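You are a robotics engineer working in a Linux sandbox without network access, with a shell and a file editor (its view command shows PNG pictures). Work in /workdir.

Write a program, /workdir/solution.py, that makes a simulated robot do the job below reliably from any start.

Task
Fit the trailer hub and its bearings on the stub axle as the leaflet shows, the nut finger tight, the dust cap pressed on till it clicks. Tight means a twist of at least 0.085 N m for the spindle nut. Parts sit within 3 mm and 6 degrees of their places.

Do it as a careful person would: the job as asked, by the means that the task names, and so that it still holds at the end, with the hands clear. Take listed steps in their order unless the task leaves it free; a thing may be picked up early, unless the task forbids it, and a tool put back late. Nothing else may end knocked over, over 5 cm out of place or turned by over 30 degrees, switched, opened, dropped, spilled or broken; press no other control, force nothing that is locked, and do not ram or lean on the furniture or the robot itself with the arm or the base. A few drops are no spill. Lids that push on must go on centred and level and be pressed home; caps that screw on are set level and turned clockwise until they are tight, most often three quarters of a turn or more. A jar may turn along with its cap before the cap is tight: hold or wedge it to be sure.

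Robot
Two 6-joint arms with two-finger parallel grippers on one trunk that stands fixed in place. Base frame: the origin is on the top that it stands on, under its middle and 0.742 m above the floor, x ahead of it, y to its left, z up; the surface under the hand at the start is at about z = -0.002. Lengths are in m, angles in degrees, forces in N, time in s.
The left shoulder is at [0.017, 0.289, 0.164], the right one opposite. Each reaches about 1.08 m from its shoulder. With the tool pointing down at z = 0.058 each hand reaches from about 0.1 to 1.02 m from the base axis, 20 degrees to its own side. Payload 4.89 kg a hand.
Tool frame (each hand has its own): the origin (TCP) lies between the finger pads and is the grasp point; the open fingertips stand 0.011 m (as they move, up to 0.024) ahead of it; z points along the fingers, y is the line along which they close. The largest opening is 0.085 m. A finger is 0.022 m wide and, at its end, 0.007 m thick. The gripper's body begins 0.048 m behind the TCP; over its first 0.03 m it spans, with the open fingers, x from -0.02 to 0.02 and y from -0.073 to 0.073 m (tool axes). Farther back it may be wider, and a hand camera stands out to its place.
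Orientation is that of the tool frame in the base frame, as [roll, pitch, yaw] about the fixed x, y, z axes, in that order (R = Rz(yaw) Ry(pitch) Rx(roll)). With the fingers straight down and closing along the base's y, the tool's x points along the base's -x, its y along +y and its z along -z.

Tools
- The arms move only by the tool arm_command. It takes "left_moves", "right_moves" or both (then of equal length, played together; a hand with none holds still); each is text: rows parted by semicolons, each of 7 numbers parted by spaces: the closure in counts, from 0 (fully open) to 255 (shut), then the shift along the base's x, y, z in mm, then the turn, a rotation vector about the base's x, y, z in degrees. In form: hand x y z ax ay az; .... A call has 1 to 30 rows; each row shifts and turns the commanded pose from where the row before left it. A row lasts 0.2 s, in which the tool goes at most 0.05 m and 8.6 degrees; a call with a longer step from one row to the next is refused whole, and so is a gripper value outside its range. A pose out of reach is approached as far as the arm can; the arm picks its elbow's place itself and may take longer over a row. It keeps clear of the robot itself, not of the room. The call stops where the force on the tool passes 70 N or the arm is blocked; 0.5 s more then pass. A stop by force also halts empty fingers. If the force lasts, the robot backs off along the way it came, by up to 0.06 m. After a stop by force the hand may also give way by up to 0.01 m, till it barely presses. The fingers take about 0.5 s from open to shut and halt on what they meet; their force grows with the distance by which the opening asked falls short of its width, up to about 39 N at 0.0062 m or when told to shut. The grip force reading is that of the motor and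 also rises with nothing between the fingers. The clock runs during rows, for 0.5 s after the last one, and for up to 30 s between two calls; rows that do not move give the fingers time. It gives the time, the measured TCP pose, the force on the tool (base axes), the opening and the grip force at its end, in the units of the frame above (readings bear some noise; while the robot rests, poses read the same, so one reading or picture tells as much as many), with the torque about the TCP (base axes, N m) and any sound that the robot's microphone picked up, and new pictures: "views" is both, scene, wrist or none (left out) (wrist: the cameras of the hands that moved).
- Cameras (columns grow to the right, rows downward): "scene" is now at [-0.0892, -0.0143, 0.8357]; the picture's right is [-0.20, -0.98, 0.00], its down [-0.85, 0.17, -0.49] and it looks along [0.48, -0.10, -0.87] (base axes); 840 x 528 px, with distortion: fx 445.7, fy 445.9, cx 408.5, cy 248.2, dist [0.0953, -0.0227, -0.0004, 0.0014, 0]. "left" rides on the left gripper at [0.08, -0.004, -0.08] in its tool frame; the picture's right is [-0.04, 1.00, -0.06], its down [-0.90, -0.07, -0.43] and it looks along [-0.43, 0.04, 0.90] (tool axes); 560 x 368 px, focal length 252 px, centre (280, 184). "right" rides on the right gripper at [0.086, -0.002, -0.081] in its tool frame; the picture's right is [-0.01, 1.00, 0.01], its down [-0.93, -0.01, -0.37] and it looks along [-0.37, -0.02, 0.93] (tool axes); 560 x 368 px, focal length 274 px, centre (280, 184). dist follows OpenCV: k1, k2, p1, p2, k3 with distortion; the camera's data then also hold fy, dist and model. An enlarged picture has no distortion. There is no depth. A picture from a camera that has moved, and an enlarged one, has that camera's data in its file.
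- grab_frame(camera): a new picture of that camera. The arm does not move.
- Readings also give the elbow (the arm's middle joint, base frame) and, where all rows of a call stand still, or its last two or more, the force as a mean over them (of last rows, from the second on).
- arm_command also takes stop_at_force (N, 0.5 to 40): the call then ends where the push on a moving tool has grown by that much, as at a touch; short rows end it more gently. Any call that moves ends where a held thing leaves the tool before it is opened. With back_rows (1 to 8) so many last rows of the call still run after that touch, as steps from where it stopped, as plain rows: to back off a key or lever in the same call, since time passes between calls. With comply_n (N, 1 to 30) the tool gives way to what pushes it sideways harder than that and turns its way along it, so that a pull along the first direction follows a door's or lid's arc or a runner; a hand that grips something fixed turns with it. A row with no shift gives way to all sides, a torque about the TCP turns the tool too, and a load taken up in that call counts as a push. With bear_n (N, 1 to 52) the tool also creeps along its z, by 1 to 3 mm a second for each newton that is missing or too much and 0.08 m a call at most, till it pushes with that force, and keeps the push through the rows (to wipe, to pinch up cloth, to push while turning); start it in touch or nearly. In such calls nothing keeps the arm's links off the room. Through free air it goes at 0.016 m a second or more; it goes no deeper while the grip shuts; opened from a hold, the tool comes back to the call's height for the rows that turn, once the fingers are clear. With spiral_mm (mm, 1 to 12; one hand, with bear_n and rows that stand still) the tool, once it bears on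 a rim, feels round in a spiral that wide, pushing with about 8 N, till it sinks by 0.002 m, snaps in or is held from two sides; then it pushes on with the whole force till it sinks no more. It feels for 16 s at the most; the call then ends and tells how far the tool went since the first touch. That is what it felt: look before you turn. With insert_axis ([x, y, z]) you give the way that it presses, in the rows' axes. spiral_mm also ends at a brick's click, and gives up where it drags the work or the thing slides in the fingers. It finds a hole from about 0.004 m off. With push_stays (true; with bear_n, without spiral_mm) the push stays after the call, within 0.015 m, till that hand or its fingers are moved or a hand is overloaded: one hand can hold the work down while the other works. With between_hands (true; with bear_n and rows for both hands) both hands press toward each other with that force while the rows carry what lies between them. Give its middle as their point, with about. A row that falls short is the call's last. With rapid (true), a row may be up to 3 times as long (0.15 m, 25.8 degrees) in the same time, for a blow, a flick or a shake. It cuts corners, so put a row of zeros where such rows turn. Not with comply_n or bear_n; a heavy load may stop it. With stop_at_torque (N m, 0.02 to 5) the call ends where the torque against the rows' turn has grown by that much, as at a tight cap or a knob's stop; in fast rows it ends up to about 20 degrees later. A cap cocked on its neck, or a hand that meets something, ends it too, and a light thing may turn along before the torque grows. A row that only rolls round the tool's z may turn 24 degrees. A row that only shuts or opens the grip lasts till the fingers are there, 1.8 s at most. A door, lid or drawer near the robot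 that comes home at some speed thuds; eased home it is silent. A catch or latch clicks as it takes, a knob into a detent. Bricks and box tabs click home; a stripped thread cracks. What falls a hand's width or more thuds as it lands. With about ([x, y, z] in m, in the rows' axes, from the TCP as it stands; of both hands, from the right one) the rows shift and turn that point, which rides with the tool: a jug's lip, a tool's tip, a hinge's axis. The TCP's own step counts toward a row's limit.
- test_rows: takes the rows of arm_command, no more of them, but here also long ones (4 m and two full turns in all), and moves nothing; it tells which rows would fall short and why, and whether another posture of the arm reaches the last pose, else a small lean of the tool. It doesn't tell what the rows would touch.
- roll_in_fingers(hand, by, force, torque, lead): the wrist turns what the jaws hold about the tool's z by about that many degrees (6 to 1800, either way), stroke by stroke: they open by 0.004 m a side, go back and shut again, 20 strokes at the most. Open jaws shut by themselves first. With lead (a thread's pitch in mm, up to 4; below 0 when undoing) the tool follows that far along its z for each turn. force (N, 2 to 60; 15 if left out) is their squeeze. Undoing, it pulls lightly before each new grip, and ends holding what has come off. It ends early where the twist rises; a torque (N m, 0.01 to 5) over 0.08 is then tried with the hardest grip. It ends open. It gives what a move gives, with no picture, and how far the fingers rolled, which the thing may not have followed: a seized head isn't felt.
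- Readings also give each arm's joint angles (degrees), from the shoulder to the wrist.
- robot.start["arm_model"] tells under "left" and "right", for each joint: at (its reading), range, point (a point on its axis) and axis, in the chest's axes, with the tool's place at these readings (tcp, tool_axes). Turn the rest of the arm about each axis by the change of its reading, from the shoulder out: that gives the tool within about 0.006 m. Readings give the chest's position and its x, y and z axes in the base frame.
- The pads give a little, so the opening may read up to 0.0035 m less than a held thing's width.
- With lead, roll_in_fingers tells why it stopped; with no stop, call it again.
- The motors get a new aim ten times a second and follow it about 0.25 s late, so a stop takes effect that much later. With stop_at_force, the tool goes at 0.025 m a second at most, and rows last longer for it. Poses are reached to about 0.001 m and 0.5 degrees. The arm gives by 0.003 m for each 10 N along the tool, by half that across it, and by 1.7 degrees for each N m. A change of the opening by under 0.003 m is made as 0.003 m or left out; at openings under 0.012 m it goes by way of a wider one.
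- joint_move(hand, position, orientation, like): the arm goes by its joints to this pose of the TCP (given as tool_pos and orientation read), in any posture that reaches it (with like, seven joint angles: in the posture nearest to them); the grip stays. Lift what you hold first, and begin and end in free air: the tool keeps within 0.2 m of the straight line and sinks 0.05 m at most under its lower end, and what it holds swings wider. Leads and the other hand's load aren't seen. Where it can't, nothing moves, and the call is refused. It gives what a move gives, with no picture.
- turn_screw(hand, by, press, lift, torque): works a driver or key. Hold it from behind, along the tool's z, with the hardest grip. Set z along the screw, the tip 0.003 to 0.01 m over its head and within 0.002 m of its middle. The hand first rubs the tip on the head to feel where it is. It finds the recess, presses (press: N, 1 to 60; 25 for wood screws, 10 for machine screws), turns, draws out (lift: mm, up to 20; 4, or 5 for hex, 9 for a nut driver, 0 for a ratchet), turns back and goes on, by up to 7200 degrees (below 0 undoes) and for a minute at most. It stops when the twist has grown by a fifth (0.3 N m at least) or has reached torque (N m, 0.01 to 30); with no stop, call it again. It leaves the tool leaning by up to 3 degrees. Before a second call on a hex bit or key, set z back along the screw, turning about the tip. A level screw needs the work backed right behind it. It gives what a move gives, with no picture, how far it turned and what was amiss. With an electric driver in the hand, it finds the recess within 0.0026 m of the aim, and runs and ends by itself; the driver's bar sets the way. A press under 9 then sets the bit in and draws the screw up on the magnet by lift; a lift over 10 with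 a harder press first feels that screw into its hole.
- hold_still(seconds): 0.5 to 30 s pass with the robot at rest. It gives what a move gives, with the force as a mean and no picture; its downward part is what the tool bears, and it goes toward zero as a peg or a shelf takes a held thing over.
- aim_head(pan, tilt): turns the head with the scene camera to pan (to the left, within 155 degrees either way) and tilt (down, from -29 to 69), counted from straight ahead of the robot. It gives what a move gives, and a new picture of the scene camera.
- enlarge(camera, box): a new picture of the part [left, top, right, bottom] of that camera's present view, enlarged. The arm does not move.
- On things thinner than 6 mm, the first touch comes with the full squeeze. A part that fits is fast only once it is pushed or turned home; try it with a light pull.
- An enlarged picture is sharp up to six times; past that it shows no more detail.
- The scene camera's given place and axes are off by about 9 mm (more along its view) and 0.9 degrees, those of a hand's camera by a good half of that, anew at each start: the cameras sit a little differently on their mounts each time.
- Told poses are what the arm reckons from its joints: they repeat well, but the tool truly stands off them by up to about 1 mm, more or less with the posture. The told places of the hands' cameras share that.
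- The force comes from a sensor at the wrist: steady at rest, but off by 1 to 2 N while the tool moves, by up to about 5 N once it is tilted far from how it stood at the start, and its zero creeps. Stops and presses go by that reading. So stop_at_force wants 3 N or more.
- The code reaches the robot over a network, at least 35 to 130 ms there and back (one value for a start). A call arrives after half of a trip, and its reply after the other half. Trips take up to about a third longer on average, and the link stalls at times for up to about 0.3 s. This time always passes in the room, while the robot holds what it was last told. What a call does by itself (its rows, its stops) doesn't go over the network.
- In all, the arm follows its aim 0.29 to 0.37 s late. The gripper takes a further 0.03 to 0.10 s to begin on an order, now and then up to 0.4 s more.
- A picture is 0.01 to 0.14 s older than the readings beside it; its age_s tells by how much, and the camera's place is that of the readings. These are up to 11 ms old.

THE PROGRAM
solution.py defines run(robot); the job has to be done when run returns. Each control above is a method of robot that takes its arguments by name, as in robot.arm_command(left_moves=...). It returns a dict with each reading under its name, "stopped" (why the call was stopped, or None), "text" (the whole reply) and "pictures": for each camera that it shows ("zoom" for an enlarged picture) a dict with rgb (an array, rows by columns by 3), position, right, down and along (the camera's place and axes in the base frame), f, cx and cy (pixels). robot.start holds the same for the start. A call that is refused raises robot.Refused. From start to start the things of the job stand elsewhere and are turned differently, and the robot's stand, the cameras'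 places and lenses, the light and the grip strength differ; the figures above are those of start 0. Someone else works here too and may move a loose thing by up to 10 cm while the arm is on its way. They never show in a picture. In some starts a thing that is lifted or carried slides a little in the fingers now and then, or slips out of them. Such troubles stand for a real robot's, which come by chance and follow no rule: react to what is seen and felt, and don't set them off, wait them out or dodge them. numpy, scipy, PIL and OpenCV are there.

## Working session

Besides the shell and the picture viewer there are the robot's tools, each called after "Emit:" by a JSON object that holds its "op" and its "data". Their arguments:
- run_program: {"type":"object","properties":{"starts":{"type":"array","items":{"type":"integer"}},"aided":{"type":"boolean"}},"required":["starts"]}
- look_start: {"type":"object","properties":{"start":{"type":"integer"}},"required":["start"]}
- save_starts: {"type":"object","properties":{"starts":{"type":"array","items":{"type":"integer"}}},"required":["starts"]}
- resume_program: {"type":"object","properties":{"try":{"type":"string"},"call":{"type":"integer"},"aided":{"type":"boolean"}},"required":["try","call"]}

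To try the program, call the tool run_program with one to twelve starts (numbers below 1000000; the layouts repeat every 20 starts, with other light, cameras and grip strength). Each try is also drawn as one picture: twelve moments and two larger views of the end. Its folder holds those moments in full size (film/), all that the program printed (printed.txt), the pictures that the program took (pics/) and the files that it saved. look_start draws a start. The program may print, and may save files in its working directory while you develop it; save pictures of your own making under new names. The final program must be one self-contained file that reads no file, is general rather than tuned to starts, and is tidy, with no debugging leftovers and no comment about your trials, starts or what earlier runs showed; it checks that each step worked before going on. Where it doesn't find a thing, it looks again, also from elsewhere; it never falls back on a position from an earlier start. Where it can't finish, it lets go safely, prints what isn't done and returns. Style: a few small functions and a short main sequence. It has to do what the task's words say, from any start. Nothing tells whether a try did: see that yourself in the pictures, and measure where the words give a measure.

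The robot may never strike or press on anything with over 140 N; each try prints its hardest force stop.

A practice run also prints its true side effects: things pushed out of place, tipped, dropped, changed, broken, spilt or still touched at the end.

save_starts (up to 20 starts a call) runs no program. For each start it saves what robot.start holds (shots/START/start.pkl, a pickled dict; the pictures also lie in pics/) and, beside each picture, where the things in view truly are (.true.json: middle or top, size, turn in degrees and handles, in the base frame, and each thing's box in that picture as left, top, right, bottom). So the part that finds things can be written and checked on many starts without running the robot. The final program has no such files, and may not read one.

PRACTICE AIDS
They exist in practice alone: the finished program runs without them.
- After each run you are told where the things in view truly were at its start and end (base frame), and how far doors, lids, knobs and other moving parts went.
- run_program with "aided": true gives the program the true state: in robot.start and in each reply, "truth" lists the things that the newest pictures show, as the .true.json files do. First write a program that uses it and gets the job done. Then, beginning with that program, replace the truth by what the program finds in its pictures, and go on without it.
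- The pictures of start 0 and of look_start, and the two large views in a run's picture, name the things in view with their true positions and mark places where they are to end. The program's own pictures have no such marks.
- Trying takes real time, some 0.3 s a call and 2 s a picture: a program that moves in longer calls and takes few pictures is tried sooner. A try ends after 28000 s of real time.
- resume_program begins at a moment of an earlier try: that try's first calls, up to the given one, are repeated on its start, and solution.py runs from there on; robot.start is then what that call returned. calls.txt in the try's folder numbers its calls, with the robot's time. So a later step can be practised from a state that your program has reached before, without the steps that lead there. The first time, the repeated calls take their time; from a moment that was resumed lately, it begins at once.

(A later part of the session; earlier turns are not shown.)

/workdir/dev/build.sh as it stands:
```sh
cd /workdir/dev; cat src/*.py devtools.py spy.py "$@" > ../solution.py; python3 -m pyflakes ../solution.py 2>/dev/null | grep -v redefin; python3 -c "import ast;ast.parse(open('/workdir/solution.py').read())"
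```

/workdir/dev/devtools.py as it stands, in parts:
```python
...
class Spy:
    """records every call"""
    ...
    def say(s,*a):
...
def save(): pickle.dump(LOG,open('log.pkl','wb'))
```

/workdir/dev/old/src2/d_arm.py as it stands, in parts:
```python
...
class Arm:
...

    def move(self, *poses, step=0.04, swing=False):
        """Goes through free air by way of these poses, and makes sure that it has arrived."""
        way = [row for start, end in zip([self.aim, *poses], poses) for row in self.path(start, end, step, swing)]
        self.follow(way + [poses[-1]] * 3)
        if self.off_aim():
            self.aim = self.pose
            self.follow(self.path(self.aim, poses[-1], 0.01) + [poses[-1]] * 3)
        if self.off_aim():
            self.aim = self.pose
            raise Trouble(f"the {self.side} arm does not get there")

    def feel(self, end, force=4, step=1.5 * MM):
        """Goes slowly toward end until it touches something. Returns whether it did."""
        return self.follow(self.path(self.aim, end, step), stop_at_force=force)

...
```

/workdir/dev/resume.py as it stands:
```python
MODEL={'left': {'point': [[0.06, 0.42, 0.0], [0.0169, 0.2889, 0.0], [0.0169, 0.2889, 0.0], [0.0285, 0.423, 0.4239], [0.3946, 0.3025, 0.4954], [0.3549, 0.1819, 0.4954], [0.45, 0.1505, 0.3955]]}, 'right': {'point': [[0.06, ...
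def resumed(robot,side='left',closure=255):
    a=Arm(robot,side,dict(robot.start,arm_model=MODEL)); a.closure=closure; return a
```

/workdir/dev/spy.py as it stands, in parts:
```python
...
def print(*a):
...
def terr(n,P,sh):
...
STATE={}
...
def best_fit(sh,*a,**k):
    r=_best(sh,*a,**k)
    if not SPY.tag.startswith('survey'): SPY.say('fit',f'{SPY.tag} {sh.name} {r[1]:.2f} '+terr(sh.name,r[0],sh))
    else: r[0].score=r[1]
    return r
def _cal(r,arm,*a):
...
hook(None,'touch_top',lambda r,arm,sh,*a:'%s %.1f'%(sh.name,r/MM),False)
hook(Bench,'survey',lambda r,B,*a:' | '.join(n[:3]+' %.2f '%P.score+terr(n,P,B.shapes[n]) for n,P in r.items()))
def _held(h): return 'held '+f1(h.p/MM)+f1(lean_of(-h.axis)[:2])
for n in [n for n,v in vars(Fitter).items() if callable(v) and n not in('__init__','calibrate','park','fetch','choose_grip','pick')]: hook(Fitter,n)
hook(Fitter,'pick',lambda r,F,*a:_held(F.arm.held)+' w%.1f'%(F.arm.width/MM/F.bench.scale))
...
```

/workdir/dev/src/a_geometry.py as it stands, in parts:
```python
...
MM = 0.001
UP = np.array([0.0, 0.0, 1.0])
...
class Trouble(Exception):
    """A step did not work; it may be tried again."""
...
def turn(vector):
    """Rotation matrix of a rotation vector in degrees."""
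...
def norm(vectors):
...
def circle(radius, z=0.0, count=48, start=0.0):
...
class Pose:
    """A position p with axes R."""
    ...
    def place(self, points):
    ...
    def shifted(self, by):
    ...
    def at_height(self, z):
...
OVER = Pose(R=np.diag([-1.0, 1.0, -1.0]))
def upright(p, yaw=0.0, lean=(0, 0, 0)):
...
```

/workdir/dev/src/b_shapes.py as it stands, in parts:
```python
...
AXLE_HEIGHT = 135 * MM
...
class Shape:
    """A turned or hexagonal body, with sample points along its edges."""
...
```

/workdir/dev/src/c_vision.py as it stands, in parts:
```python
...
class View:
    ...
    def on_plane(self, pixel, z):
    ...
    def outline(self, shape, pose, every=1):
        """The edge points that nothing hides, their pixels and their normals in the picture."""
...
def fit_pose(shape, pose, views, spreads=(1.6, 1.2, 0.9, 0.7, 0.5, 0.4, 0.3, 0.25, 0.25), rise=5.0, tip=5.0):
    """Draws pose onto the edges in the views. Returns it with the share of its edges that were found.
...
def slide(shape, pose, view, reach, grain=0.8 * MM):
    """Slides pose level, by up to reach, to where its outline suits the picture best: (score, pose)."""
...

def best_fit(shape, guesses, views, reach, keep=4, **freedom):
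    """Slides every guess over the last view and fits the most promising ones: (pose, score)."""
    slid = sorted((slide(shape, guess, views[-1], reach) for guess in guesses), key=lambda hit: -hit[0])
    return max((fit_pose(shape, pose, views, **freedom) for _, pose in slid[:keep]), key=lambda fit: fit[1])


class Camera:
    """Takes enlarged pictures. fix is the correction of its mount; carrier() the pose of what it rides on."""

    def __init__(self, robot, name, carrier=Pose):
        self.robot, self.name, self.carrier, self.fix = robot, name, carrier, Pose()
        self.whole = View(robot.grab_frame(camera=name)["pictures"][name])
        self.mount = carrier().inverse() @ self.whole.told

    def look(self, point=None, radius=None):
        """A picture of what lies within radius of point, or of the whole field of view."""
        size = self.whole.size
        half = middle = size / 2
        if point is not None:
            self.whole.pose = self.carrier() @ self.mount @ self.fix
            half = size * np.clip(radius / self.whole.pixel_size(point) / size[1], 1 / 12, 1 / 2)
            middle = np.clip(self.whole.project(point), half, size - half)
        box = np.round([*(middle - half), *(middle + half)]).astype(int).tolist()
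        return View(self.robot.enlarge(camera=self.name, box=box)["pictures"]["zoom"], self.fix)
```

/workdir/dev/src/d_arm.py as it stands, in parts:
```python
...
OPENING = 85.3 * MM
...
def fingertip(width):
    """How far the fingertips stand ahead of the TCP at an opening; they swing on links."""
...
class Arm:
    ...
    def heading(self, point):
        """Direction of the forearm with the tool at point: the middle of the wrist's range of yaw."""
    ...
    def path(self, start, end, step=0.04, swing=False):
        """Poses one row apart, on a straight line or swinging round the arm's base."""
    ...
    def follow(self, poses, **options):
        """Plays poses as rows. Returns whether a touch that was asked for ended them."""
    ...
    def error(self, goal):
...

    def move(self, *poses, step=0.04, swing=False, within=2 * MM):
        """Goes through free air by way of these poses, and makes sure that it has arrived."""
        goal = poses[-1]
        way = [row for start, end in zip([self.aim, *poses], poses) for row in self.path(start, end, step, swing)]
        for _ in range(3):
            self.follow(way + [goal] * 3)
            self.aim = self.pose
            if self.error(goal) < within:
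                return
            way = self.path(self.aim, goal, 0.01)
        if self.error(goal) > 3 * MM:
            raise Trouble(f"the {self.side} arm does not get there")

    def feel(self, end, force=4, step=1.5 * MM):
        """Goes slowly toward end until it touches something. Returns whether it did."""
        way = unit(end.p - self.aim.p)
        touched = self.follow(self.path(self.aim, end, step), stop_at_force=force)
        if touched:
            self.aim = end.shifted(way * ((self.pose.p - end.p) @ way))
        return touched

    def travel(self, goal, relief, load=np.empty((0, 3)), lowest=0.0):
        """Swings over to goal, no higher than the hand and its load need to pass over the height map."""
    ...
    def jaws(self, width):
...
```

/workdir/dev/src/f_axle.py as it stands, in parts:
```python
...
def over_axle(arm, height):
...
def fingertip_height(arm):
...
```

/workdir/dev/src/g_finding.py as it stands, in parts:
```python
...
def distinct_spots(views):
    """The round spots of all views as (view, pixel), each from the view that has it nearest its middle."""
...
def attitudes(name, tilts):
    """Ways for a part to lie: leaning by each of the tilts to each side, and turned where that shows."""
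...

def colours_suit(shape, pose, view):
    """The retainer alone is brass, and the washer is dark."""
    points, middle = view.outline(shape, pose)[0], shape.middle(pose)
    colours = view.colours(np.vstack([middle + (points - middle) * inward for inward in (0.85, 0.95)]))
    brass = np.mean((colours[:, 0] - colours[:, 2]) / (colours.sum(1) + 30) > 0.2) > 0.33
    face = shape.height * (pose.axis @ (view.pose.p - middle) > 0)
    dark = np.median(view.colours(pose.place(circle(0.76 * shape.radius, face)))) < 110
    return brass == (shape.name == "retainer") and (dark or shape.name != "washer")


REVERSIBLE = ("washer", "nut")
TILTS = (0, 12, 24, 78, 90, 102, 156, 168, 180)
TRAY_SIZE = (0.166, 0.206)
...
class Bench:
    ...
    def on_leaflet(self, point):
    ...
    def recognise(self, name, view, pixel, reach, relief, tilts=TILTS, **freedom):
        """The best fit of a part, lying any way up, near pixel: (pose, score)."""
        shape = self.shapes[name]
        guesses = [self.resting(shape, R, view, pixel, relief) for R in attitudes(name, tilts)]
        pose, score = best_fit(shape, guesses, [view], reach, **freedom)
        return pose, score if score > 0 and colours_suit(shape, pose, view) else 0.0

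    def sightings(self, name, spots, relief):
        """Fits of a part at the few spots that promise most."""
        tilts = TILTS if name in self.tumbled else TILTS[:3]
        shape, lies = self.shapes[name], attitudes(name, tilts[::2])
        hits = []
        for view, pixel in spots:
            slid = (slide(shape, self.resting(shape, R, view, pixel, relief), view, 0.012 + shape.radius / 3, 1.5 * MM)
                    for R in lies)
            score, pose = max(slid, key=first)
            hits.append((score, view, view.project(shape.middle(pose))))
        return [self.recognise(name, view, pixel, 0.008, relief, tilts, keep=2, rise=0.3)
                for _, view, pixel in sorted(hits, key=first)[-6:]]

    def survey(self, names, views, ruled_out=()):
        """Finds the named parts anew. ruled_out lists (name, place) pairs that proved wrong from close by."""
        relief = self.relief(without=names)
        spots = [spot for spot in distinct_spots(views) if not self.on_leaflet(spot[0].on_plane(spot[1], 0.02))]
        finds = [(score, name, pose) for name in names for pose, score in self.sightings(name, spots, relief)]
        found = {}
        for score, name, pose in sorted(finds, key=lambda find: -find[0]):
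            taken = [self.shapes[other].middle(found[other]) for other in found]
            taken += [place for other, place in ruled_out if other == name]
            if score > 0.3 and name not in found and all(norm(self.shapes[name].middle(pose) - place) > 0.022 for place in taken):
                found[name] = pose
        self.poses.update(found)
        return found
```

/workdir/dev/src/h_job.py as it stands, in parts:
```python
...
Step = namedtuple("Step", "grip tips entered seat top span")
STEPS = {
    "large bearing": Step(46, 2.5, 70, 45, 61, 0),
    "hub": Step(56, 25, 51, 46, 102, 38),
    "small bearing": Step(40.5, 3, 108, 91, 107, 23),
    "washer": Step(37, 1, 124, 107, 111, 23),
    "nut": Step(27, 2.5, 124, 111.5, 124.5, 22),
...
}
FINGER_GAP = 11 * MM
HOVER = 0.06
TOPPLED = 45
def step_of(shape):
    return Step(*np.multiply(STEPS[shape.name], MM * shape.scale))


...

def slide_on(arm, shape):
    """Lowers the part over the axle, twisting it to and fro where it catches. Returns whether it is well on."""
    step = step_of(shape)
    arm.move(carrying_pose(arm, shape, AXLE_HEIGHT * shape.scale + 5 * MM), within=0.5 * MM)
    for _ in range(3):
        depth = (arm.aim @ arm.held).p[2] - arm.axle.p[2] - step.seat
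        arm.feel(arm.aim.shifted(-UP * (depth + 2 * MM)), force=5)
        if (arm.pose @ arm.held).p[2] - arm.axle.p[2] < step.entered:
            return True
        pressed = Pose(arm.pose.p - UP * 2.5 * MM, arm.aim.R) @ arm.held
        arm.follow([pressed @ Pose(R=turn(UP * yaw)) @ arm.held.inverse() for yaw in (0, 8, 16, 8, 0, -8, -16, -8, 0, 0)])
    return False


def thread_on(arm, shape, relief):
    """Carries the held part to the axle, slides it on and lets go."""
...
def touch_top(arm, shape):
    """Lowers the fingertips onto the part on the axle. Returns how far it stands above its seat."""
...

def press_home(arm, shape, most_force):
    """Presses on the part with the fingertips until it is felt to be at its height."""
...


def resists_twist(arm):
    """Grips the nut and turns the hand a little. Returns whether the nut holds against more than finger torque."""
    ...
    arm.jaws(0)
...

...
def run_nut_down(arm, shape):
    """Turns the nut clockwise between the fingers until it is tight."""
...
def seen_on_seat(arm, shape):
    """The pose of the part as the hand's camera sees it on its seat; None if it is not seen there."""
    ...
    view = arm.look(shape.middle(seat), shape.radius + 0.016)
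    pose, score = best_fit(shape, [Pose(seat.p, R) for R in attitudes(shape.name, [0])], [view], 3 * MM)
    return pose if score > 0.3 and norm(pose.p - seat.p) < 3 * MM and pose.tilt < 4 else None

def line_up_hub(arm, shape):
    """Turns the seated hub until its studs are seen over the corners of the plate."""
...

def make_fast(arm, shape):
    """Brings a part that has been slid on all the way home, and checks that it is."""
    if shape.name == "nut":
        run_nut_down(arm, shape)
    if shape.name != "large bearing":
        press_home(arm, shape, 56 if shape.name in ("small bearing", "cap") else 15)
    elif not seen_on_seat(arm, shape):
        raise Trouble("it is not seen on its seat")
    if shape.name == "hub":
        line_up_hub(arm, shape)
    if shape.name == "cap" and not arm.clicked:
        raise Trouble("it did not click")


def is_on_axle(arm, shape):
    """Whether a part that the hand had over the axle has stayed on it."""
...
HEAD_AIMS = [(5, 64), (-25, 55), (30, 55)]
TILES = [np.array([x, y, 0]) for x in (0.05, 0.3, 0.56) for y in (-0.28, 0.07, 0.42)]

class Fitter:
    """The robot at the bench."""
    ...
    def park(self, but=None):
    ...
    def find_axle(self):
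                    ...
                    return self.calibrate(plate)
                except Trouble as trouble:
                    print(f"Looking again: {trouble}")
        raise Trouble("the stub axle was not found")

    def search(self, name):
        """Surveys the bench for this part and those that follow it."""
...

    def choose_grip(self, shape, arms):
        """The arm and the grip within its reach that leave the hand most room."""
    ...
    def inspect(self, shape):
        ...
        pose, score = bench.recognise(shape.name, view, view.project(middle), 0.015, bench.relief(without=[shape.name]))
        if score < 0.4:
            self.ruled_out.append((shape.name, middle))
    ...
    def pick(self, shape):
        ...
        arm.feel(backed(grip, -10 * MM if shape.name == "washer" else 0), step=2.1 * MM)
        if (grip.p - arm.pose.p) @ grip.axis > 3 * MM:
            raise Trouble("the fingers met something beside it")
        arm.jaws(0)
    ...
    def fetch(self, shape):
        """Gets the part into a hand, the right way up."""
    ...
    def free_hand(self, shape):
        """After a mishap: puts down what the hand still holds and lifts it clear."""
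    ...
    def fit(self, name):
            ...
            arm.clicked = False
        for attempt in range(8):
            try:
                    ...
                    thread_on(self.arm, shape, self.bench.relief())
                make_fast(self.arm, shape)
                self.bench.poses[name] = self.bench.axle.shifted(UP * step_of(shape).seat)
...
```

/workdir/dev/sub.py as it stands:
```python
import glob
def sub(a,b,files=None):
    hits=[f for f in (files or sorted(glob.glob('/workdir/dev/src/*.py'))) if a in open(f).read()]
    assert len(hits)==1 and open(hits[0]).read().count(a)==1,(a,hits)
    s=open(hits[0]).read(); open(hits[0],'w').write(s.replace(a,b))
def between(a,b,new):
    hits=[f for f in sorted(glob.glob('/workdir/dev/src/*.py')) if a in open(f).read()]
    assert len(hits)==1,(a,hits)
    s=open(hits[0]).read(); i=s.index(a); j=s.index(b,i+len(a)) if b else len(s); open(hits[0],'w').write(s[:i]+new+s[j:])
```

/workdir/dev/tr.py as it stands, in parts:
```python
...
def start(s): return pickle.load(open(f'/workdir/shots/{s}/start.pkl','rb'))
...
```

```bash
cd /workdir/dev; python3 - <<'E'
from sub import *
between('def best_fit(','class Camera','''def best_fit(shape, guesses, views, reach, keep=4, **freedom):
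    """Slides every guess over the last view and fits the most promising ones: (pose, score).

    The first guess is the expected one; another has to fit clearly better to be preferred.
    """
    slid = [slide(shape, guess, views[-1], reach) for guess in guesses]
    fits = [fit_pose(shape, pose, views, **freedom) for _, pose in slid[:1] + sorted(slid[1:], key=first)[-keep:]]
    best = max(fits, key=itemgetter(1))
    return best if best[1] > 1.1 * fits[0][1] else fits[0]


''')
between('def colours_suit(','REVERSIBLE = ','''def colours_suit(shape, pose, view):
    """The retainer alone is brass, and the washer is about as dark as the bench."""
    points, middle = view.outline(shape, pose)[0], shape.middle(pose)
    grey = np.percentile(view.rgb[::8, ::8], 35, axis=(0, 1)) + 1
    colours = view.colours(np.vstack([middle + (points - middle) * inward for inward in (0.85, 0.95)])) / grey
    brass = np.percentile(colours @ [0.5, 0.5, -1] / (colours.sum(1) + 0.5), 67) > 0.1
    face = shape.height * (pose.axis @ (view.pose.p - middle) > 0)
    dark = np.median(view.colours(pose.place(circle(0.76 * shape.radius, face))) / grey) < 1.7
    return brass == (shape.name == "retainer") and (dark or shape.name != "washer")


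''')
sub('''        pose, score = best_fit(shape, guesses, [view], reach, **freedom)
        return pose, score if score > 0 and colours_suit(shape, pose, view) else 0.0
''','''        return best_fit(shape, guesses, [view], reach, **freedom)
''')
sub('''        return [self.recognise(name, view, pixel, 0.008, relief, tilts, keep=2, rise=0.3)
                for _, view, pixel in sorted(hits, key=first)[-6:]]
''','''        for _, view, pixel in sorted(hits, key=first)[-6:]:
            pose, score = self.recognise(name, view, pixel, 0.008, relief, tilts, keep=2, rise=0.3)
            if score > 0.28 and colours_suit(shape, pose, view):
                yield pose, score
''')
sub('if score > 0.3 and name not in found and all(','if name not in found and all(')
E
grep -n -A22 'check_hold:cap' ../runs/024_start6/trace.txt | cut -c1-210 | sed -n 3,22p; grep -A4 'press_home:small' ../runs/024_start5/trace.txt | cut -c1-200
```

```text
410:# fit check_hold:cap cap 0.37 [-0.7 0.6 0.2] t0.2/0
411-# < check_hold cpu0.0 held [0.9 0.2 31.5][0.1 0.0]
412-# > slide_on:cap
413-292 733.8 (1.6) arm_command r n4 g255 [1.0, -0.2, -12.3, 0.0, 0.2, 0.2]  -> [0.3225, 0.0969, 0.1614] [-179.9, 0.1, -129.3] [0.1, -0.3, 0.1] [0.04, -0.01, 0.0] 0.0503  
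414-293 735.2 (1.7) arm_command r n4 g255 [0.5, 0.1, -0.5, 0.0, 0.2, -0.3]  -> [0.3226, 0.0969, 0.1613] [179.8, -0.2, -129.8] [0.2, 0.2, 0.1] [-0.01, 0.01, -0.01] 0.0503  
415-294 736.6 (1.5) arm_command r n4 g255 [0.4, 0.1, -0.4, 0.1, -0.2, 0.2]  -> [0.3238, 0.0969, 0.1602] [179.8, -0.2, -129.8] [0.1, 0.0, 0.2] [0.02, -0.01, 0.0] 0.0503  
416-295 742.6 (7.6) arm_command r n30 g255 [0.0, 0.0, -44.9, 0.0, 0.0, 0.0] {'stop_at_force': 5} -> [0.3239, 0.0967, 0.1229] [179.7, -0.2, -129.8] [0.3, -0.3, 0.8] [0.08, 0.05, 0.0] 0.0503 stopped in row 27 (ri
417-# < slide_on cpu0.0 True
418-296 744.0 (1.6) arm_command r n3 g72 [0.0, 0.0, 0.0, 0.0, 0.0, 0.0]  -> [0.3238, 0.0967, 0.1229] [-179.9, 0.1, -129.3] [0.2, -0.2, 0.6] [0.04, 0.02, 0.01] 0.0612  
419-297 746.2 (1.4) arm_command r n8 g72 [0.0, 0.0, 67.1, 0.0, 0.0, 0.0]  -> [0.3237, 0.0968, 0.1902] [-179.9, 0.1, -129.3] [0.1, -0.3, 0.0] [0.04, 0.0, 0.0] 0.0612  
420-# > press_home:cap
421-298 747.9 (1.1) arm_command r n3 g255 [0.0, 0.0, 0.0, 0.0, 0.0, 0.0]  -> [0.3237, 0.0968, 0.1901] [-179.9, 0.1, -129.3] [0.0, -0.3, -0.2] [0.04, -0.01, -0.01] 0.0  
422-299 749.3 (1.1) arm_command r n4 g255 [-1.4, -0.4, 6.4, -0.0, 0.1, -0.3]  -> [0.3223, 0.0965, 0.1969] [179.7, -0.2, -129.8] [0.3, -0.3, 0.2] [0.07, 0.05, -0.01] 0.0  
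423-300 753.7 (4.5) arm_command r n20 g255 [-0.0, -0.1, -47.9, -0.0, -0.4, 0.2] {'stop_at_force': 4} -> [0.3226, 0.0968, 0.1561] [-179.9, 0.1, -129.8] [0.2, -0.3, 1.0] [0.05, 0.02, 0.0] 0.0 stopped in row 19 (r
424-301 754.9 (3.1) arm_command r n3 g255 [0.0, 0.0, -1.5, 0.0, 0.0, 0.0]  -> [0.3226, 0.0968, 0.1561] [-179.9, 0.1, -129.8] [0.1, -0.5, 3.0] [0.05, 0.02, 0.0] 0.0  
425-# < touch_top cpu0.0 cap 2.1
426-302 756.2 (3.6) arm_command r n3 g255 [0.0, -0.0, -2.5, 0.0, 0.0, 0.0]  -> [0.3228, 0.0971, 0.1559] [-179.9, 0.2, -129.8] [-0.7, -1.0, 9.9] [-0.02, 0.02, 0.01] 0.0  
427-303 757.4 (3.7) arm_command r n3 g255 [-0.0, -0.0, -2.5, 0.0, 0.0, 0.0]  -> [0.3227, 0.0973, 0.1558] [-179.8, 0.3, -129.8] [0.7, -1.6, 14.4] [0.02, 0.05, 0.0] 0.0  
428-304 758.7 (3.6) arm_command r n3 g255 [0.0, -0.1, -2.5, 0.0, 0.0, 0.0]  -> [0.323, 0.0972, 0.1557] [180.0, 0.3, -129.8] [-1.3, -1.0, 19.1] [-0.01, 0.13, 0.0] 0.0  
429-305 759.9 (4.4) arm_command r n3 g255 [-0.1, -0.0, -2.5, 0.0, 0.0, 0.0]  -> [0.3229, 0.0971, 0.1553] [-179.9, 0.4, -129.8] [-0.9, -1.5, 25.5] [-0.06, 0.11, 0.0] 0.0  
# > press_home:small bearing
149 322.1 (0.8) arm_command r n3 g190 [0.0, 0.0, 0.0, 0.0, 0.0, 0.0]  -> [0.3352, 0.0874, 0.1895] [179.7, -0.2, -131.1] [-0.2, 0.2, -0.2] [-0.02, -0.04, -0.02] 0.022  
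150 323.6 (0.9) arm_command r n4 g190 [0.6, -0.2, -21.5, -0.0, -0.4, -0.2]  -> [0.3351, 0.0877, 0.1686] [-179.9, 0.2, -131.6] [0.2, -0.1, 0.7] [0.02, 0.04, 0.01] 0.022  
151 327.3 (2.5) arm_command r n21 g190 [0.7, -0.5, -50.4, -0.1, 0.2, 0.3] {'stop_at_force': 4} -> [0.3362, 0.088, 0.1365] [-179.9, 0.1, -131.1] [-0.3, 0.8, 0.5] [-0.11, 0.0, 0.02] 0.022 stopped in row
152 328.6 (1.9) arm_command r n3 g190 [0.0, 0.0, -1.5, 0.0, 0.0, 0.0]  -> [0.3362, 0.088, 0.1365] [-179.9, 0.1, -131.1] [-0.5, 0.3, 2.9] [-0.1, 0.03, 0.02] 0.022  
```

```bash
cd /workdir/dev; python3 - <<'E'
from sub import *
between('    def move(self, *poses','    def feel(','''    def move(self, *poses, step=0.04, swing=False):
        """Goes through free air by way of these poses, and makes sure that it has arrived."""
        goal = poses[-1]
        way = [row for start, end in zip([self.aim, *poses], poses) for row in self.path(start, end, step, swing)]
        for _ in range(3):
            self.follow(way + [goal] * 3)
            if self.error(goal) < 1.1 * MM:
                return
            self.aim = self.pose
            way = self.path(self.aim, goal, 0.01)
        if self.error(goal) > 3 * MM:
            raise Trouble(f"the {self.side} arm does not get there")

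''')
sub(', within=0.5 * MM)\n    for',')\n    for'); sub(', within=0.5 * MM','')
between('    "large bearing": Step','}','''    "large bearing": Step(46, 2.5, 70, 45, 61.3, 31),
    "hub": Step(56, 25, 56, 46.8, 102.8, 38),
    "small bearing": Step(40.5, 3, 108, 92, 108, 23),
    "washer": Step(37, 1, 124, 108, 112, 23),
    "nut": Step(27, 2.5, 126, 112.5, 125.5, 22),
    "retainer": Step(36, 2, 120, 116.3, 127.2, 26),
    "cap": Step(52, 12, 104, 95, 141.2, 0),
''')
sub('''    return Step(*np.multiply(STEPS[shape.name], MM * shape.scale))
''','''    """The figures for a part at its real size. The palm meets the axle's tip, which limits how low the fingers press."""
    step = Step(*np.multiply(STEPS[shape.name], MM * shape.scale))
    return step._replace(top=max(step.top, AXLE_HEIGHT * shape.scale - FINGER_LENGTH))
''')
sub('FINGER_GAP = 11 * MM\n','FINGER_LENGTH = 71 * MM\nFINGER_GAP = 11 * MM\n')
sub('> 3 * MM:\n            raise Trouble("the fingers met','> np.clip(0.35 * shape.height, 3 * MM, 8 * MM):\n            raise Trouble("the fingers met')
between('def press_home(','def resists_twist','''def wriggle(tool, pivot, twist, rock):
    """Rows that twist the tool to and fro about a point of its own frame, and rock it once round."""
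    turns = [(rock * cos, rock * sin, twist * sin) for cos, sin, _ in circle(1, count=10)]
    return [tool @ Pose(pivot, turn(angles)) @ Pose(-pivot) for angles in turns] + [tool] * 3


def press_home(arm, shape, most_force):
    """Presses on the part with the fingertips, harder and harder, until it is felt to stay at its height."""
    step, proud, felt_home = step_of(shape), touch_top(arm, shape), 0
    while felt_home < 3 and arm.force[2] < most_force and proud > -3 * MM:
        deeper = arm.aim.shifted(arm.force * [0.05 * MM, 0.05 * MM, 0] - UP * 2.5 * MM)
        stuck = arm.force[2] > 15 and not felt_home
        arm.follow(wriggle(deeper, UP * fingertip(step.span), *WRIGGLE) if stuck else [deeper] * 3)
        proud = fingertip_height(arm) - step.top
        felt_home += arm.clicked if shape.name == "cap" else proud < 0.8 * MM
    arm.move(arm.aim.at_height(0.21), step=0.015)
    if abs(proud) > 1.5 * MM:
        raise Trouble(f"it is {proud / MM:.1f} mm off its seat")


WRIGGLE = (8, 1.5)


''')
between('        pressed = Pose(arm.pose.p - UP','    return False','''        arm.follow(wriggle(Pose(arm.pose.p - UP * 2.5 * MM, arm.aim.R), arm.held.p, 16, 1.5))
''')
between('    pose, score = best_fit(shape, [Pose(seat.p, R)','def line_up_hub','''    guesses = [Pose(seat.p + UP * proud * MM, R) for proud in (0, 4, 8, 12, 16) for R in attitudes(shape.name, [0])]
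    pose, score = best_fit(shape, guesses, [view], 2 * MM)
    return pose if score > 0.28 and norm((pose.p - seat.p)[:2]) < 3 * MM and pose.tilt < 6 else None


''')
between('def make_fast(','def is_on_axle','''def make_fast(arm, shape):
    """Brings a part that has been slid on all the way home, and checks that it is."""
    if shape.name == "nut":
        run_nut_down(arm, shape)
    press_home(arm, shape, 56 if shape.name in PUSH_FITS else 20)
    if shape.name == "large bearing" and not seen_on_seat(arm, shape):
        raise Trouble("it is not seen on its seat")
    if shape.name == "hub":
        line_up_hub(arm, shape)
    if shape.name == "cap" and not arm.clicked:
        raise Trouble("it did not click")


''')
sub('FINGER_LENGTH = 71','PUSH_FITS = ("large bearing", "hub", "small bearing", "cap")\nFINGER_LENGTH = 71')
E
cat >> resume.py <<'E'
def resumed_fitter(robot,d,side,closure=None):
    global SPY
    SPY=Spy(robot); SPY.start=dict(robot.start,arm_model=MODEL)
    F=Fitter(SPY); C=pickle.load(open(f'/workdir/runs/{d}/cal.pkl','rb')); STATE.update(C); pickle.dump(C,open('cal.pkl','wb'))
    for a in F.arms:
        v=C[a.side]; a.camera.fix=Pose(v[0],v[1]); a.axle=Pose(v[2],v[3]); a.closure=round(255*(1-a.width/OPENING))
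        if a.side==side:
            F.arm=a
            if closure is not None: a.closure=closure
    F.scale=C['scene'][4]
    return F
E
cat > x1.py <<'E'
def run(robot):
    x=robot.start['right_tool_pos']
    d,n=('024_start6','cap') if abs(x[1]-0.0968)<0.002 else ('024_start5','small bearing') if x[1]<0.1 else ('024_start10','large bearing')
    F=resumed_fitter(robot,d,'right'); SPY.say('< calibrate s %.2f'%F.scale)
    make_fast(F.arm,Shape(n,F.scale)); save()
E
sh build.sh resume.py x1.py
```

```text
(no output)
```

Emit:
{"op": "resume_program", "data": {"try": "024_start6", "call": 297, "aided": true}}

```text
start 6: the program ran to its end; ended at 780 s after 17 calls; force stops 0; side effects: none; picture: runs/025_start6/film.png
truly, at the start (base frame, m): large taper bearing middle [0.452, 0.082, 0.001], turned 130.0 degrees; trailer hub middle [0.288, 0.233, 0.02], turned -141.0 degrees; small taper bearing middle [0.488, -0.282, 0.001], turned 110.0 degrees; thrust washer middle [0.283, -0.084, 0.013], turned -90.0 degrees; nut retainer middle [0.328, -0.26, 0.005], turned 30.0 degrees; spindle nut middle [0.175, 0.024, -0.001], turned 131.0 degrees; dust cap middle [0.367, -0.003, 0.016], turned 125.0 degrees; leaflet middle [0.643, 0.029, 0.12], turned -80.0 degrees
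truly, at the end (base frame, m): trailer hub middle [0.323, 0.096, 0.066], turned -90.0 degrees; dust cap middle [0.323, 0.096, 0.108], turned 83.0 degrees; leaflet middle [0.643, 0.029, 0.12], turned -80.0 degrees
```

Emit:
{"op": "resume_program", "data": {"try": "024_start5", "call": 148, "aided": true}}

```text
start 5: the program ran to its end; ended at 353 s after 17 calls; force stops 0; side effects: none; picture: runs/026_start5/film.png
truly, at the start (base frame, m): large taper bearing middle [0.333, -0.202, 0.013], turned 172.0 degrees; trailer hub middle [0.479, 0.032, 0.024], turned -69.0 degrees; small taper bearing middle [0.491, -0.119, 0.005], turned -137.0 degrees; thrust washer middle [0.35, -0.089, 0.008], turned -104.0 degrees; nut retainer middle [0.25, -0.219, 0.01], turned 152.0 degrees; spindle nut middle [0.17, -0.012, 0.004], turned -82.0 degrees; dust cap middle [0.327, 0.253, 0.02], turned 58.0 degrees; leaflet middle [0.685, 0.018, 0.124], turned -87.0 degrees
truly, at the end (base frame, m): trailer hub middle [0.336, 0.087, 0.069], turned 1.0 degrees; small taper bearing middle [0.336, 0.088, 0.093], turned -113.0 degrees; thrust washer middle [0.35, -0.089, 0.008], turned -104.0 degrees; nut retainer middle [0.25, -0.219, 0.01], turned 152.0 degrees; spindle nut middle [0.17, -0.012, 0.004], turned -82.0 degrees; dust cap middle [0.327, 0.253, 0.02], turned 58.0 degrees; leaflet middle [0.685, 0.018, 0.124], turned -87.0 degrees
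```

```bash
cd /workdir/dev; python3 press.py 25 press_home; python3 press.py 26 press_home
```

```text
6 0.98 0.0:1 0.0:3 0.2:10 0.3:14 0.5:21 0.6:25 0.6:30 0.7:37 0.8:42 1.9:46! 1.9:51 2.0:57
5 0.95 0.0:1 0.0:3 0.0:10 2.1:12 2.2:18 5.4:14 5.5:21 7.7:20 9.6:21 12.1:22 12.2:28 12.2:32
```

```bash
cd /workdir/dev; python3 - <<'E'
from sub import *
between('def wriggle(','def press_home','')
sub('''def slide_on(arm''','''def wriggle(tool, pivot, twist):
    """Rows that twist the tool to and fro about a point of its own frame, and rock it once round."""
    turns = [(1.5 * cos, 1.5 * sin, twist * sin) for cos, sin, _ in circle(1, count=12)]
    return [tool @ Pose(pivot, turn(angles)) @ Pose(-pivot) for angles in turns] + [tool] * 3


def slide_on(arm''')
sub(', *WRIGGLE)',', 8)'); sub('WRIGGLE = (8, 1.5)\n\n\n',''); sub('arm.held.p, 16, 1.5)','arm.held.p, 14)')
between('    def survey(self',None,'''    def survey(self, names, views, ruled_out):
        """The best (score, pose) of each named part. ruled_out lists (name, place) pairs that proved wrong."""
        relief = self.relief(without=names)
        spots = [spot for spot in distinct_spots(views) if not self.on_leaflet(spot[0].on_plane(spot[1], 0.02))]
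        finds = [(score, name, pose) for name in names for pose, score in self.sightings(name, spots, relief)]
        found, taken = {}, [self.axle.p]
        for score, name, pose in sorted(finds, key=first, reverse=True):
            middle = self.shapes[name].middle(pose)
            places = taken + [place for other, place in ruled_out if other == name]
            if name not in found and norm((middle - places)[:, :2]).min() > 0.022:
                found[name] = score, pose
                taken.append(middle)
        return found


''')
between('    def search(self, name):','    def choose_grip','''    def outlooks(self):
        """Sets of enlarged pictures that cover the bench: from the head, then from each raised hand."""
        self.park()
        yield [self.head.look(np.array([x, y, 0]), 0.17) for x in (0.05, 0.3, 0.56) for y in (-0.28, 0.07, 0.42)]
        for arm in self.arms:
            spot = arm.base + [0.33, 0.3 * arm.inward, 0]
            below = upright(spot, arm.heading(spot))
            arm.jaws(OPENING)
            arm.move(below.at_height(0.45) @ OVER, swing=True)
            views = [arm.look(below.place([x, y, 0]), 0.13) for x in (-0.1, 0.05, 0.22) for y in (-0.3, 0, 0.3)]
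            arm.park()
            yield views

    def search(self, name):
        """Surveys the bench for this part and those that follow it, from place to place until it is sure."""
        names, scores = list(STEPS)[list(STEPS).index(name):], dict.fromkeys(STEPS, 0)
        for views in self.outlooks():
            for other, (score, pose) in self.bench.survey(names, views, self.ruled_out).items():
                if score > scores[other]:
                    scores[other], self.bench.poses[other] = score, pose
            if scores[name] > SURE:
                return
            self.bench.tumbled.add(name)
        if not scores[name]:
            self.ruled_out.clear()
            raise Trouble("it was not found")

''')
between('TILES = [','\n','SURE = 0.4')
sub('if score < 0.4:','if score < SURE:')
between('def is_on_axle(','# ----','''def is_on_axle(arm, shape, relief):
    """Whether a part that the hand had over the axle has stayed on it."""
    arm.travel(over_axle(arm, 0.24), relief, lowest=0.24)
    if shape.name == "large bearing":
        return bool(seen_on_seat(arm, shape))
    proud = touch_top(arm, shape)
    arm.move(arm.aim.at_height(0.21), step=0.015)
    return proud > -1.2 * MM


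''')
between('        for attempt in range(8):','                make_fast(self.arm','''        got_there = False
        for attempt in range(ATTEMPTS):
            try:
                if attempt:
                    got_there |= norm((self.arm.pose.p - self.arm.axle.p)[:2]) < 0.03
                    self.free_hand(shape)
                if not (got_there and is_on_axle(self.arm, shape, self.bench.relief())):
                    self.fetch(shape)
                    thread_on(self.arm, shape, self.bench.relief())
''')
sub('SURE = 0.4','SURE = 0.4\nATTEMPTS = 10')
sub('''    except Trouble as trouble:
        print(f"Stopped''','''    except (Trouble, robot.Refused) as trouble:
        print(f"Stopped''')
sub('''            except Trouble as trouble:
                print(f"The {name}''','''            except (Trouble, self.robot.Refused) as trouble:
                print(f"The {name}''')
sub("""n[:3]+' %.2f '%P.score+terr(n,P,B.shapes[n]) for n,P in r.items()""","""n[:3]+' %.2f '%sc+terr(n,P,B.shapes[n]) for n,(sc,P) in r.items()""",['spy.py'])
sub("    else: r[0].score=r[1]\n","",['spy.py']); sub("'fetch','choose_grip'","'fetch','outlooks','choose_grip'",['spy.py'])
E
sh build.sh
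```

```text
(no output)
```

Emit:
{"op": "run_program", "data": {"starts": [2,8,10,12,13,14,15,16,17,18,19,29], "aided": true}}

```text
start 2: the program ran to its end; ended at 949 s after 376 calls; force stops 0; side effects: none; picture: runs/027_start2/film.png
truly, at the start (base frame, m): large taper bearing middle [0.364, -0.233, 0.007], turned 98.0 degrees; trailer hub middle [0.418, 0.161, 0.02], turned 113.0 degrees; small taper bearing middle [0.585, -0.118, -0.001], turned 32.0 degrees; thrust washer middle [0.315, -0.176, 0.01], turned -85.0 degrees; nut retainer middle [0.517, -0.22, -0.001], turned 135.0 degrees; spindle nut middle [0.225, -0.187, -0.003], turned -13.0 degrees; dust cap middle [0.359, 0.304, 0.015], turned -95.0 degrees; leaflet middle [0.665, 0.169, 0.114], turned -84.0 degrees; axle seal box middle [0.646, 0.476, 0.009], turned -66.0 degrees
truly, at the end (base frame, m): trailer hub middle [0.339, 0.008, 0.07], turned 97.0 degrees; small taper bearing middle [0.339, 0.007, 0.097], turned 59.0 degrees; thrust washer middle [0.338, 0.007, 0.108], turned -70.0 degrees; nut retainer middle [0.338, 0.006, 0.124], turned 155.0 degrees; dust cap middle [0.339, 0.008, 0.117], turned -110.0 degrees
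The large bearing: it is not where it was seen
The hub: its studs do not line up

start 8: the program ran to its end; ended at 921 s after 352 calls; force stops 0; side effects: none; picture: runs/027_start8/film.png
truly, at the start (base frame, m): large taper bearing middle [0.16, -0.192, 0.0], turned -129.0 degrees; trailer hub middle [0.463, 0.352, 0.019], turned 146.0 degrees; small taper bearing middle [0.16, -0.029, 0.0], turned -112.0 degrees; thrust washer middle [0.312, -0.084, 0.012], turned -96.0 degrees; nut retainer middle [0.354, -0.186, 0.008], turned 1.0 degrees; spindle nut middle [0.519, -0.047, -0.002], turned 47.0 degrees; dust cap middle [0.513, 0.22, 0.014], turned 10.0 degrees; leaflet middle [0.737, 0.069, 0.132], turned -98.0 degrees
truly, at the end (base frame, m): trailer hub middle [0.372, 0.091, 0.063], turned 174.0 degrees; small taper bearing middle [0.372, 0.091, 0.087], turned -92.0 degrees; thrust washer middle [0.372, 0.091, 0.097], turned -78.0 degrees; nut retainer middle [0.372, 0.091, 0.11], turned 31.0 degrees; spindle nut middle [0.372, 0.091, 0.105], turned 22.0 degrees; dust cap middle [0.372, 0.091, 0.104], turned -7.0 degrees
The hub: the fingers met something beside it
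The hub: the fingers met something beside it

start 10: the program ran to its end; ended at 849 s after 325 calls; force stops 0; side effects: none; picture: runs/027_start10/film.png
truly, at the start (base frame, m): large taper bearing middle [0.238, -0.227, 0.0], turned 130.0 degrees; trailer hub middle [0.195, 0.291, 0.019], turned -72.0 degrees; small taper bearing middle [0.249, -0.073, 0.008], turned -136.0 degrees; thrust washer middle [0.278, 0.016, 0.013], turned -92.0 degrees; nut retainer middle [0.454, -0.019, 0.0], turned -73.0 degrees; spindle nut middle [0.515, -0.128, -0.001], turned -147.0 degrees; dust cap middle [0.254, 0.1, 0.015], turned 150.0 degrees; leaflet middle [0.64, 0.152, 0.126], turned -82.0 degrees
truly, at the end (base frame, m): trailer hub middle [0.325, 0.195, 0.064], turned -92.0 degrees; small taper bearing middle [0.325, 0.194, 0.088], turned -70.0 degrees; thrust washer middle [0.324, 0.194, 0.097], turned -80.0 degrees; nut retainer middle [0.324, 0.195, 0.111], turned -48.0 degrees; spindle nut middle [0.324, 0.195, 0.106], turned 42.0 degrees; dust cap middle [0.325, 0.195, 0.105], turned 143.0 degrees
The small bearing: the fingers did not close on it

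start 12: the program ran to its end; ended at 834 s after 322 calls; force stops 0; side effects: none; picture: runs/027_start12/film.png
truly, at the start (base frame, m): large taper bearing middle [0.361, -0.091, 0.007], turned 43.0 degrees; trailer hub middle [0.358, 0.224, 0.02], turned -105.0 degrees; small taper bearing middle [0.188, -0.02, -0.001], turned 134.0 degrees; thrust washer middle [0.302, -0.087, 0.011], turned -94.0 degrees; nut retainer middle [0.377, -0.203, 0.007], turned 91.0 degrees; spindle nut middle [0.201, 0.089, -0.002], turned 153.0 degrees; dust cap middle [0.476, 0.012, 0.015], turned -136.0 degrees; leaflet middle [0.702, 0.108, 0.114], turned -83.0 degrees
truly, at the end (base frame, m): trailer hub middle [0.355, 0.09, 0.068], turned -94.0 degrees; small taper bearing middle [0.355, 0.09, 0.094], turned 115.0 degrees; thrust washer middle [0.354, 0.09, 0.104], turned -84.0 degrees; nut retainer middle [0.355, 0.09, 0.119], turned 123.0 degrees; dust cap middle [0.355, 0.09, 0.113], turned -120.0 degrees
The hub: it is not where it was seen

start 13: the program ran to its end; ended at 926 s after 355 calls; force stops 0; side effects: none; picture: runs/027_start13/film.png
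truly, at the start (base frame, m): large taper bearing middle [0.413, -0.041, 0.015], turned -42.0 degrees; trailer hub middle [0.25, 0.27, 0.027], turned -9.0 degrees; small taper bearing middle [0.527, -0.205, 0.007], turned -72.0 degrees; thrust washer middle [0.394, -0.117, 0.009], turned -95.0 degrees; nut retainer middle [0.566, -0.115, 0.007], turned 9.0 degrees; spindle nut middle [0.526, 0.009, 0.006], turned 87.0 degrees; dust cap middle [0.456, 0.29, 0.022], turned -151.0 degrees; leaflet middle [0.72, 0.038, 0.141], turned -90.0 degrees
truly, at the end (base frame, m): large taper bearing middle [0.365, 0.11, 0.051], turned -20.0 degrees; trailer hub middle [0.365, 0.11, 0.073], turned -84.0 degrees; small taper bearing middle [0.365, 0.11, 0.097], turned -41.0 degrees; thrust washer middle [0.364, 0.11, 0.107], turned -77.0 degrees; nut retainer middle [0.365, 0.11, 0.121], turned 42.0 degrees; spindle nut middle [0.365, 0.11, 0.116], turned 133.0 degrees; dust cap middle [0.365, 0.11, 0.115], turned -148.0 degrees
The hub: it is not where it was seen

start 14: the program ran to its end; ended at 824 s after 310 calls; force stops 0; side effects: none; picture: runs/027_start14/film.png
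truly, at the start (base frame, m): large taper bearing middle [0.447, -0.123, 0.015], turned 8.0 degrees; trailer hub middle [0.51, 0.014, 0.027], turned -151.0 degrees; small taper bearing middle [0.256, -0.048, 0.007], turned 155.0 degrees; thrust washer middle [0.364, -0.165, 0.009], turned -98.0 degrees; nut retainer middle [0.165, -0.051, 0.007], turned -9.0 degrees; spindle nut middle [0.178, -0.201, 0.005], turned -91.0 degrees; dust cap middle [0.486, 0.153, 0.023], turned 55.0 degrees; leaflet middle [0.715, -0.025, 0.131], turned -88.0 degrees
truly, at the end (base frame, m): large taper bearing middle [0.37, 0.044, 0.053], turned 34.0 degrees; trailer hub middle [0.37, 0.044, 0.075], turned 179.0 degrees; small taper bearing middle [0.37, 0.044, 0.101], turned 148.0 degrees; thrust washer middle [0.37, 0.044, 0.111], turned -56.0 degrees; nut retainer middle [0.37, 0.044, 0.126], turned 15.0 degrees; dust cap middle [0.37, 0.044, 0.119], turned 36.0 degrees

start 15: the program ran to its end; ended at 766 s after 292 calls; force stops 0; side effects: none; picture: runs/027_start15/film.png
truly, at the start (base frame, m): large taper bearing middle [0.138, 0.095, 0.006], turned 147.0 degrees; trailer hub middle [0.303, 0.389, 0.025], turned 61.0 degrees; small taper bearing middle [0.273, -0.114, 0.014], turned 83.0 degrees; thrust washer middle [0.317, -0.043, 0.008], turned -120.0 degrees; nut retainer middle [0.287, 0.02, 0.011], turned -10.0 degrees; spindle nut middle [0.109, -0.089, 0.005], turned -49.0 degrees; dust cap middle [0.249, 0.261, 0.02], turned -49.0 degrees; leaflet middle [0.595, 0.128, 0.124], turned -99.0 degrees; white grease can middle [0.584, 0.793, 0.098], turned -75.0 degrees; axle seal box middle [0.636, 0.578, 0.017],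 turned -32.0 degrees
truly, at the end (base frame, m): trailer hub middle [0.27, 0.144, 0.069], turned 95.0 degrees; small taper bearing middle [0.27, 0.144, 0.094], turned 110.0 degrees; thrust washer middle [0.27, 0.144, 0.103], turned -108.0 degrees; nut retainer middle [0.27, 0.144, 0.117], turned -7.0 degrees; dust cap middle [0.27, 0.144, 0.111], turned 54.0 degrees

start 16: the program ran to its end; ended at 884 s after 333 calls; force stops 0; side effects: none; picture: runs/027_start16/film.png
truly, at the start (base frame, m): large taper bearing middle [0.355, -0.271, 0.009], turned -101.0 degrees; trailer hub middle [0.478, 0.034, 0.021], turned 9.0 degrees; small taper bearing middle [0.45, -0.201, 0.006], turned -160.0 degrees; thrust washer middle [0.344, -0.121, 0.003], turned -83.0 degrees; nut retainer middle [0.128, -0.107, 0.001], turned -133.0 degrees; spindle nut middle [0.205, -0.008, -0.001], turned 74.0 degrees; dust cap middle [0.504, 0.316, 0.016], turned -2.0 degrees; leaflet middle [0.709, 0.057, 0.131], turned -86.0 degrees; axle seal box middle [0.729, 0.503, 0.012], turned -41.0 degrees
truly, at the end (base frame, m): trailer hub middle [0.345, 0.054, 0.067], turned 2.0 degrees; small taper bearing middle [0.345, 0.054, 0.092], turned -130.0 degrees; thrust washer middle [0.345, 0.054, 0.101], turned -53.0 degrees; nut retainer middle [0.344, 0.055, 0.116], turned -147.0 degrees; dust cap middle [0.345, 0.054, 0.11], turned -41.0 degrees
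The large bearing: the fingers did not close on it

start 17: the program ran to its end; ended at 824 s after 302 calls; force stops 0; side effects: none; picture: runs/027_start17/film.png
truly, at the start (base frame, m): large taper bearing middle [0.111, 0.125, 0.008], turned 151.0 degrees; trailer hub middle [0.441, 0.499, 0.029], turned 17.0 degrees; small taper bearing middle [0.197, 0.083, 0.008], turned -108.0 degrees; thrust washer middle [0.296, 0.031, 0.02], turned -84.0 degrees; nut retainer middle [0.264, -0.145, 0.012], turned -107.0 degrees; spindle nut middle [0.382, 0.022, 0.015], turned -120.0 degrees; dust cap middle [0.194, 0.24, 0.024], turned -152.0 degrees; leaflet middle [0.612, 0.198, 0.13], turned -79.0 degrees
truly, at the end (base frame, m): trailer hub middle [0.317, 0.214, 0.079], turned 6.0 degrees; small taper bearing middle [0.317, 0.214, 0.106], turned -80.0 degrees; thrust washer middle [0.316, 0.214, 0.116], turned -58.0 degrees; nut retainer middle [0.317, 0.214, 0.132], turned -62.0 degrees; dust cap middle [0.317, 0.214, 0.125], turned -124.0 degrees

start 18: the program ran to its end; ended at 763 s after 299 calls; force stops 0; side effects: none; picture: runs/027_start18/film.png
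truly, at the start (base frame, m): large taper bearing middle [0.365, -0.187, 0.015], turned 80.0 degrees; trailer hub middle [0.29, 0.241, 0.026], turned -168.0 degrees; small taper bearing middle [0.544, -0.044, 0.007], turned -134.0 degrees; thrust washer middle [0.325, -0.081, 0.019], turned -83.0 degrees; nut retainer middle [0.215, -0.049, 0.007], turned 117.0 degrees; spindle nut middle [0.449, -0.203, 0.014], turned 104.0 degrees; dust cap middle [0.296, 0.401, 0.022], turned -100.0 degrees; leaflet middle [0.619, 0.272, 0.14], turned -81.0 degrees
truly, at the end (base frame, m): trailer hub middle [0.343, 0.103, 0.071], turned 96.0 degrees; small taper bearing middle [0.344, 0.102, 0.095], turned -115.0 degrees; thrust washer middle [0.344, 0.101, 0.104], turned -63.0 degrees; nut retainer middle [0.344, 0.102, 0.118], turned 121.0 degrees; dust cap middle [0.343, 0.103, 0.112], turned -110.0 degrees

start 19: the program ran to its end; ended at 723 s after 298 calls; force stops 0; side effects: none; picture: runs/027_start19/film.png
truly, at the start (base frame, m): large taper bearing middle [0.354, -0.147, 0.005], turned 83.0 degrees; trailer hub middle [0.357, 0.146, 0.024], turned 72.0 degrees; small taper bearing middle [0.257, -0.068, 0.005], turned -77.0 degrees; thrust washer middle [0.394, -0.267, 0.007], turned -101.0 degrees; nut retainer middle [0.504, -0.226, 0.005], turned 112.0 degrees; spindle nut middle [0.514, -0.158, 0.003], turned 145.0 degrees; dust cap middle [0.569, -0.064, 0.019], turned 92.0 degrees; leaflet middle [0.734, 0.0, 0.13], turned -97.0 degrees
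truly, at the end (base frame, m): large taper bearing middle [0.374, -0.049, 0.048], turned 26.0 degrees; trailer hub middle [0.374, -0.049, 0.069], turned -2.0 degrees; small taper bearing middle [0.374, -0.049, 0.093], turned -92.0 degrees; thrust washer middle [0.374, -0.05, 0.102], turned -67.0 degrees; nut retainer middle [0.375, -0.05, 0.116], turned 132.0 degrees; spindle nut middle [0.374, -0.05, 0.111], turned 108.0 degrees; dust cap middle [0.374, -0.049, 0.11], turned 96.0 degrees

start 29: the program ran to its end; ended at 957 s after 429 calls; force stops 0; side effects: none; picture: runs/027_start29/film.png
truly, at the start (base frame, m): large taper bearing middle [0.399, 0.085, 0.007], turned 53.0 degrees; trailer hub middle [0.005, 0.218, 0.029], turned 45.0 degrees; small taper bearing middle [0.398, -0.008, 0.007], turned -7.0 degrees; thrust washer middle [0.232, -0.075, 0.018], turned -85.0 degrees; nut retainer middle [0.208, -0.022, 0.012], turned 165.0 degrees; spindle nut middle [0.292, -0.134, 0.013], turned -41.0 degrees; dust cap middle [0.365, 0.258, 0.023], turned -63.0 degrees; leaflet middle [0.589, 0.197, 0.132], turned -94.0 degrees; axle seal box middle [0.561, 0.59, 0.019], turned -87.0 degrees
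truly, at the end (base frame, m): large taper bearing middle [0.258, 0.108, 0.056], turned 65.0 degrees; trailer hub middle [0.005, 0.218, 0.029], turned 45.0 degrees; small taper bearing middle [0.398, -0.008, 0.007], turned -7.0 degrees; thrust washer middle [0.232, -0.075, 0.018], turned -85.0 degrees; nut retainer middle [0.208, -0.022, 0.012], turned 165.0 degrees; spindle nut middle [0.292, -0.134, 0.013], turned -41.0 degrees; dust cap middle [0.365, 0.258, 0.023], turned -63.0 degrees
The hub: it is not where it was seen
The hub: it was not found
The hub: it is not where it was seen
The hub: it was not found
The hub: it is not where it was seen
The hub: it was not found
The hub: it is not where it was seen
The hub: it was not found
The hub: it is not where it was seen
The hub: it was not found
Stopped, because the hub could not be fitted. Not fitted: hub, small bearing, washer, nut, retainer, cap.
```

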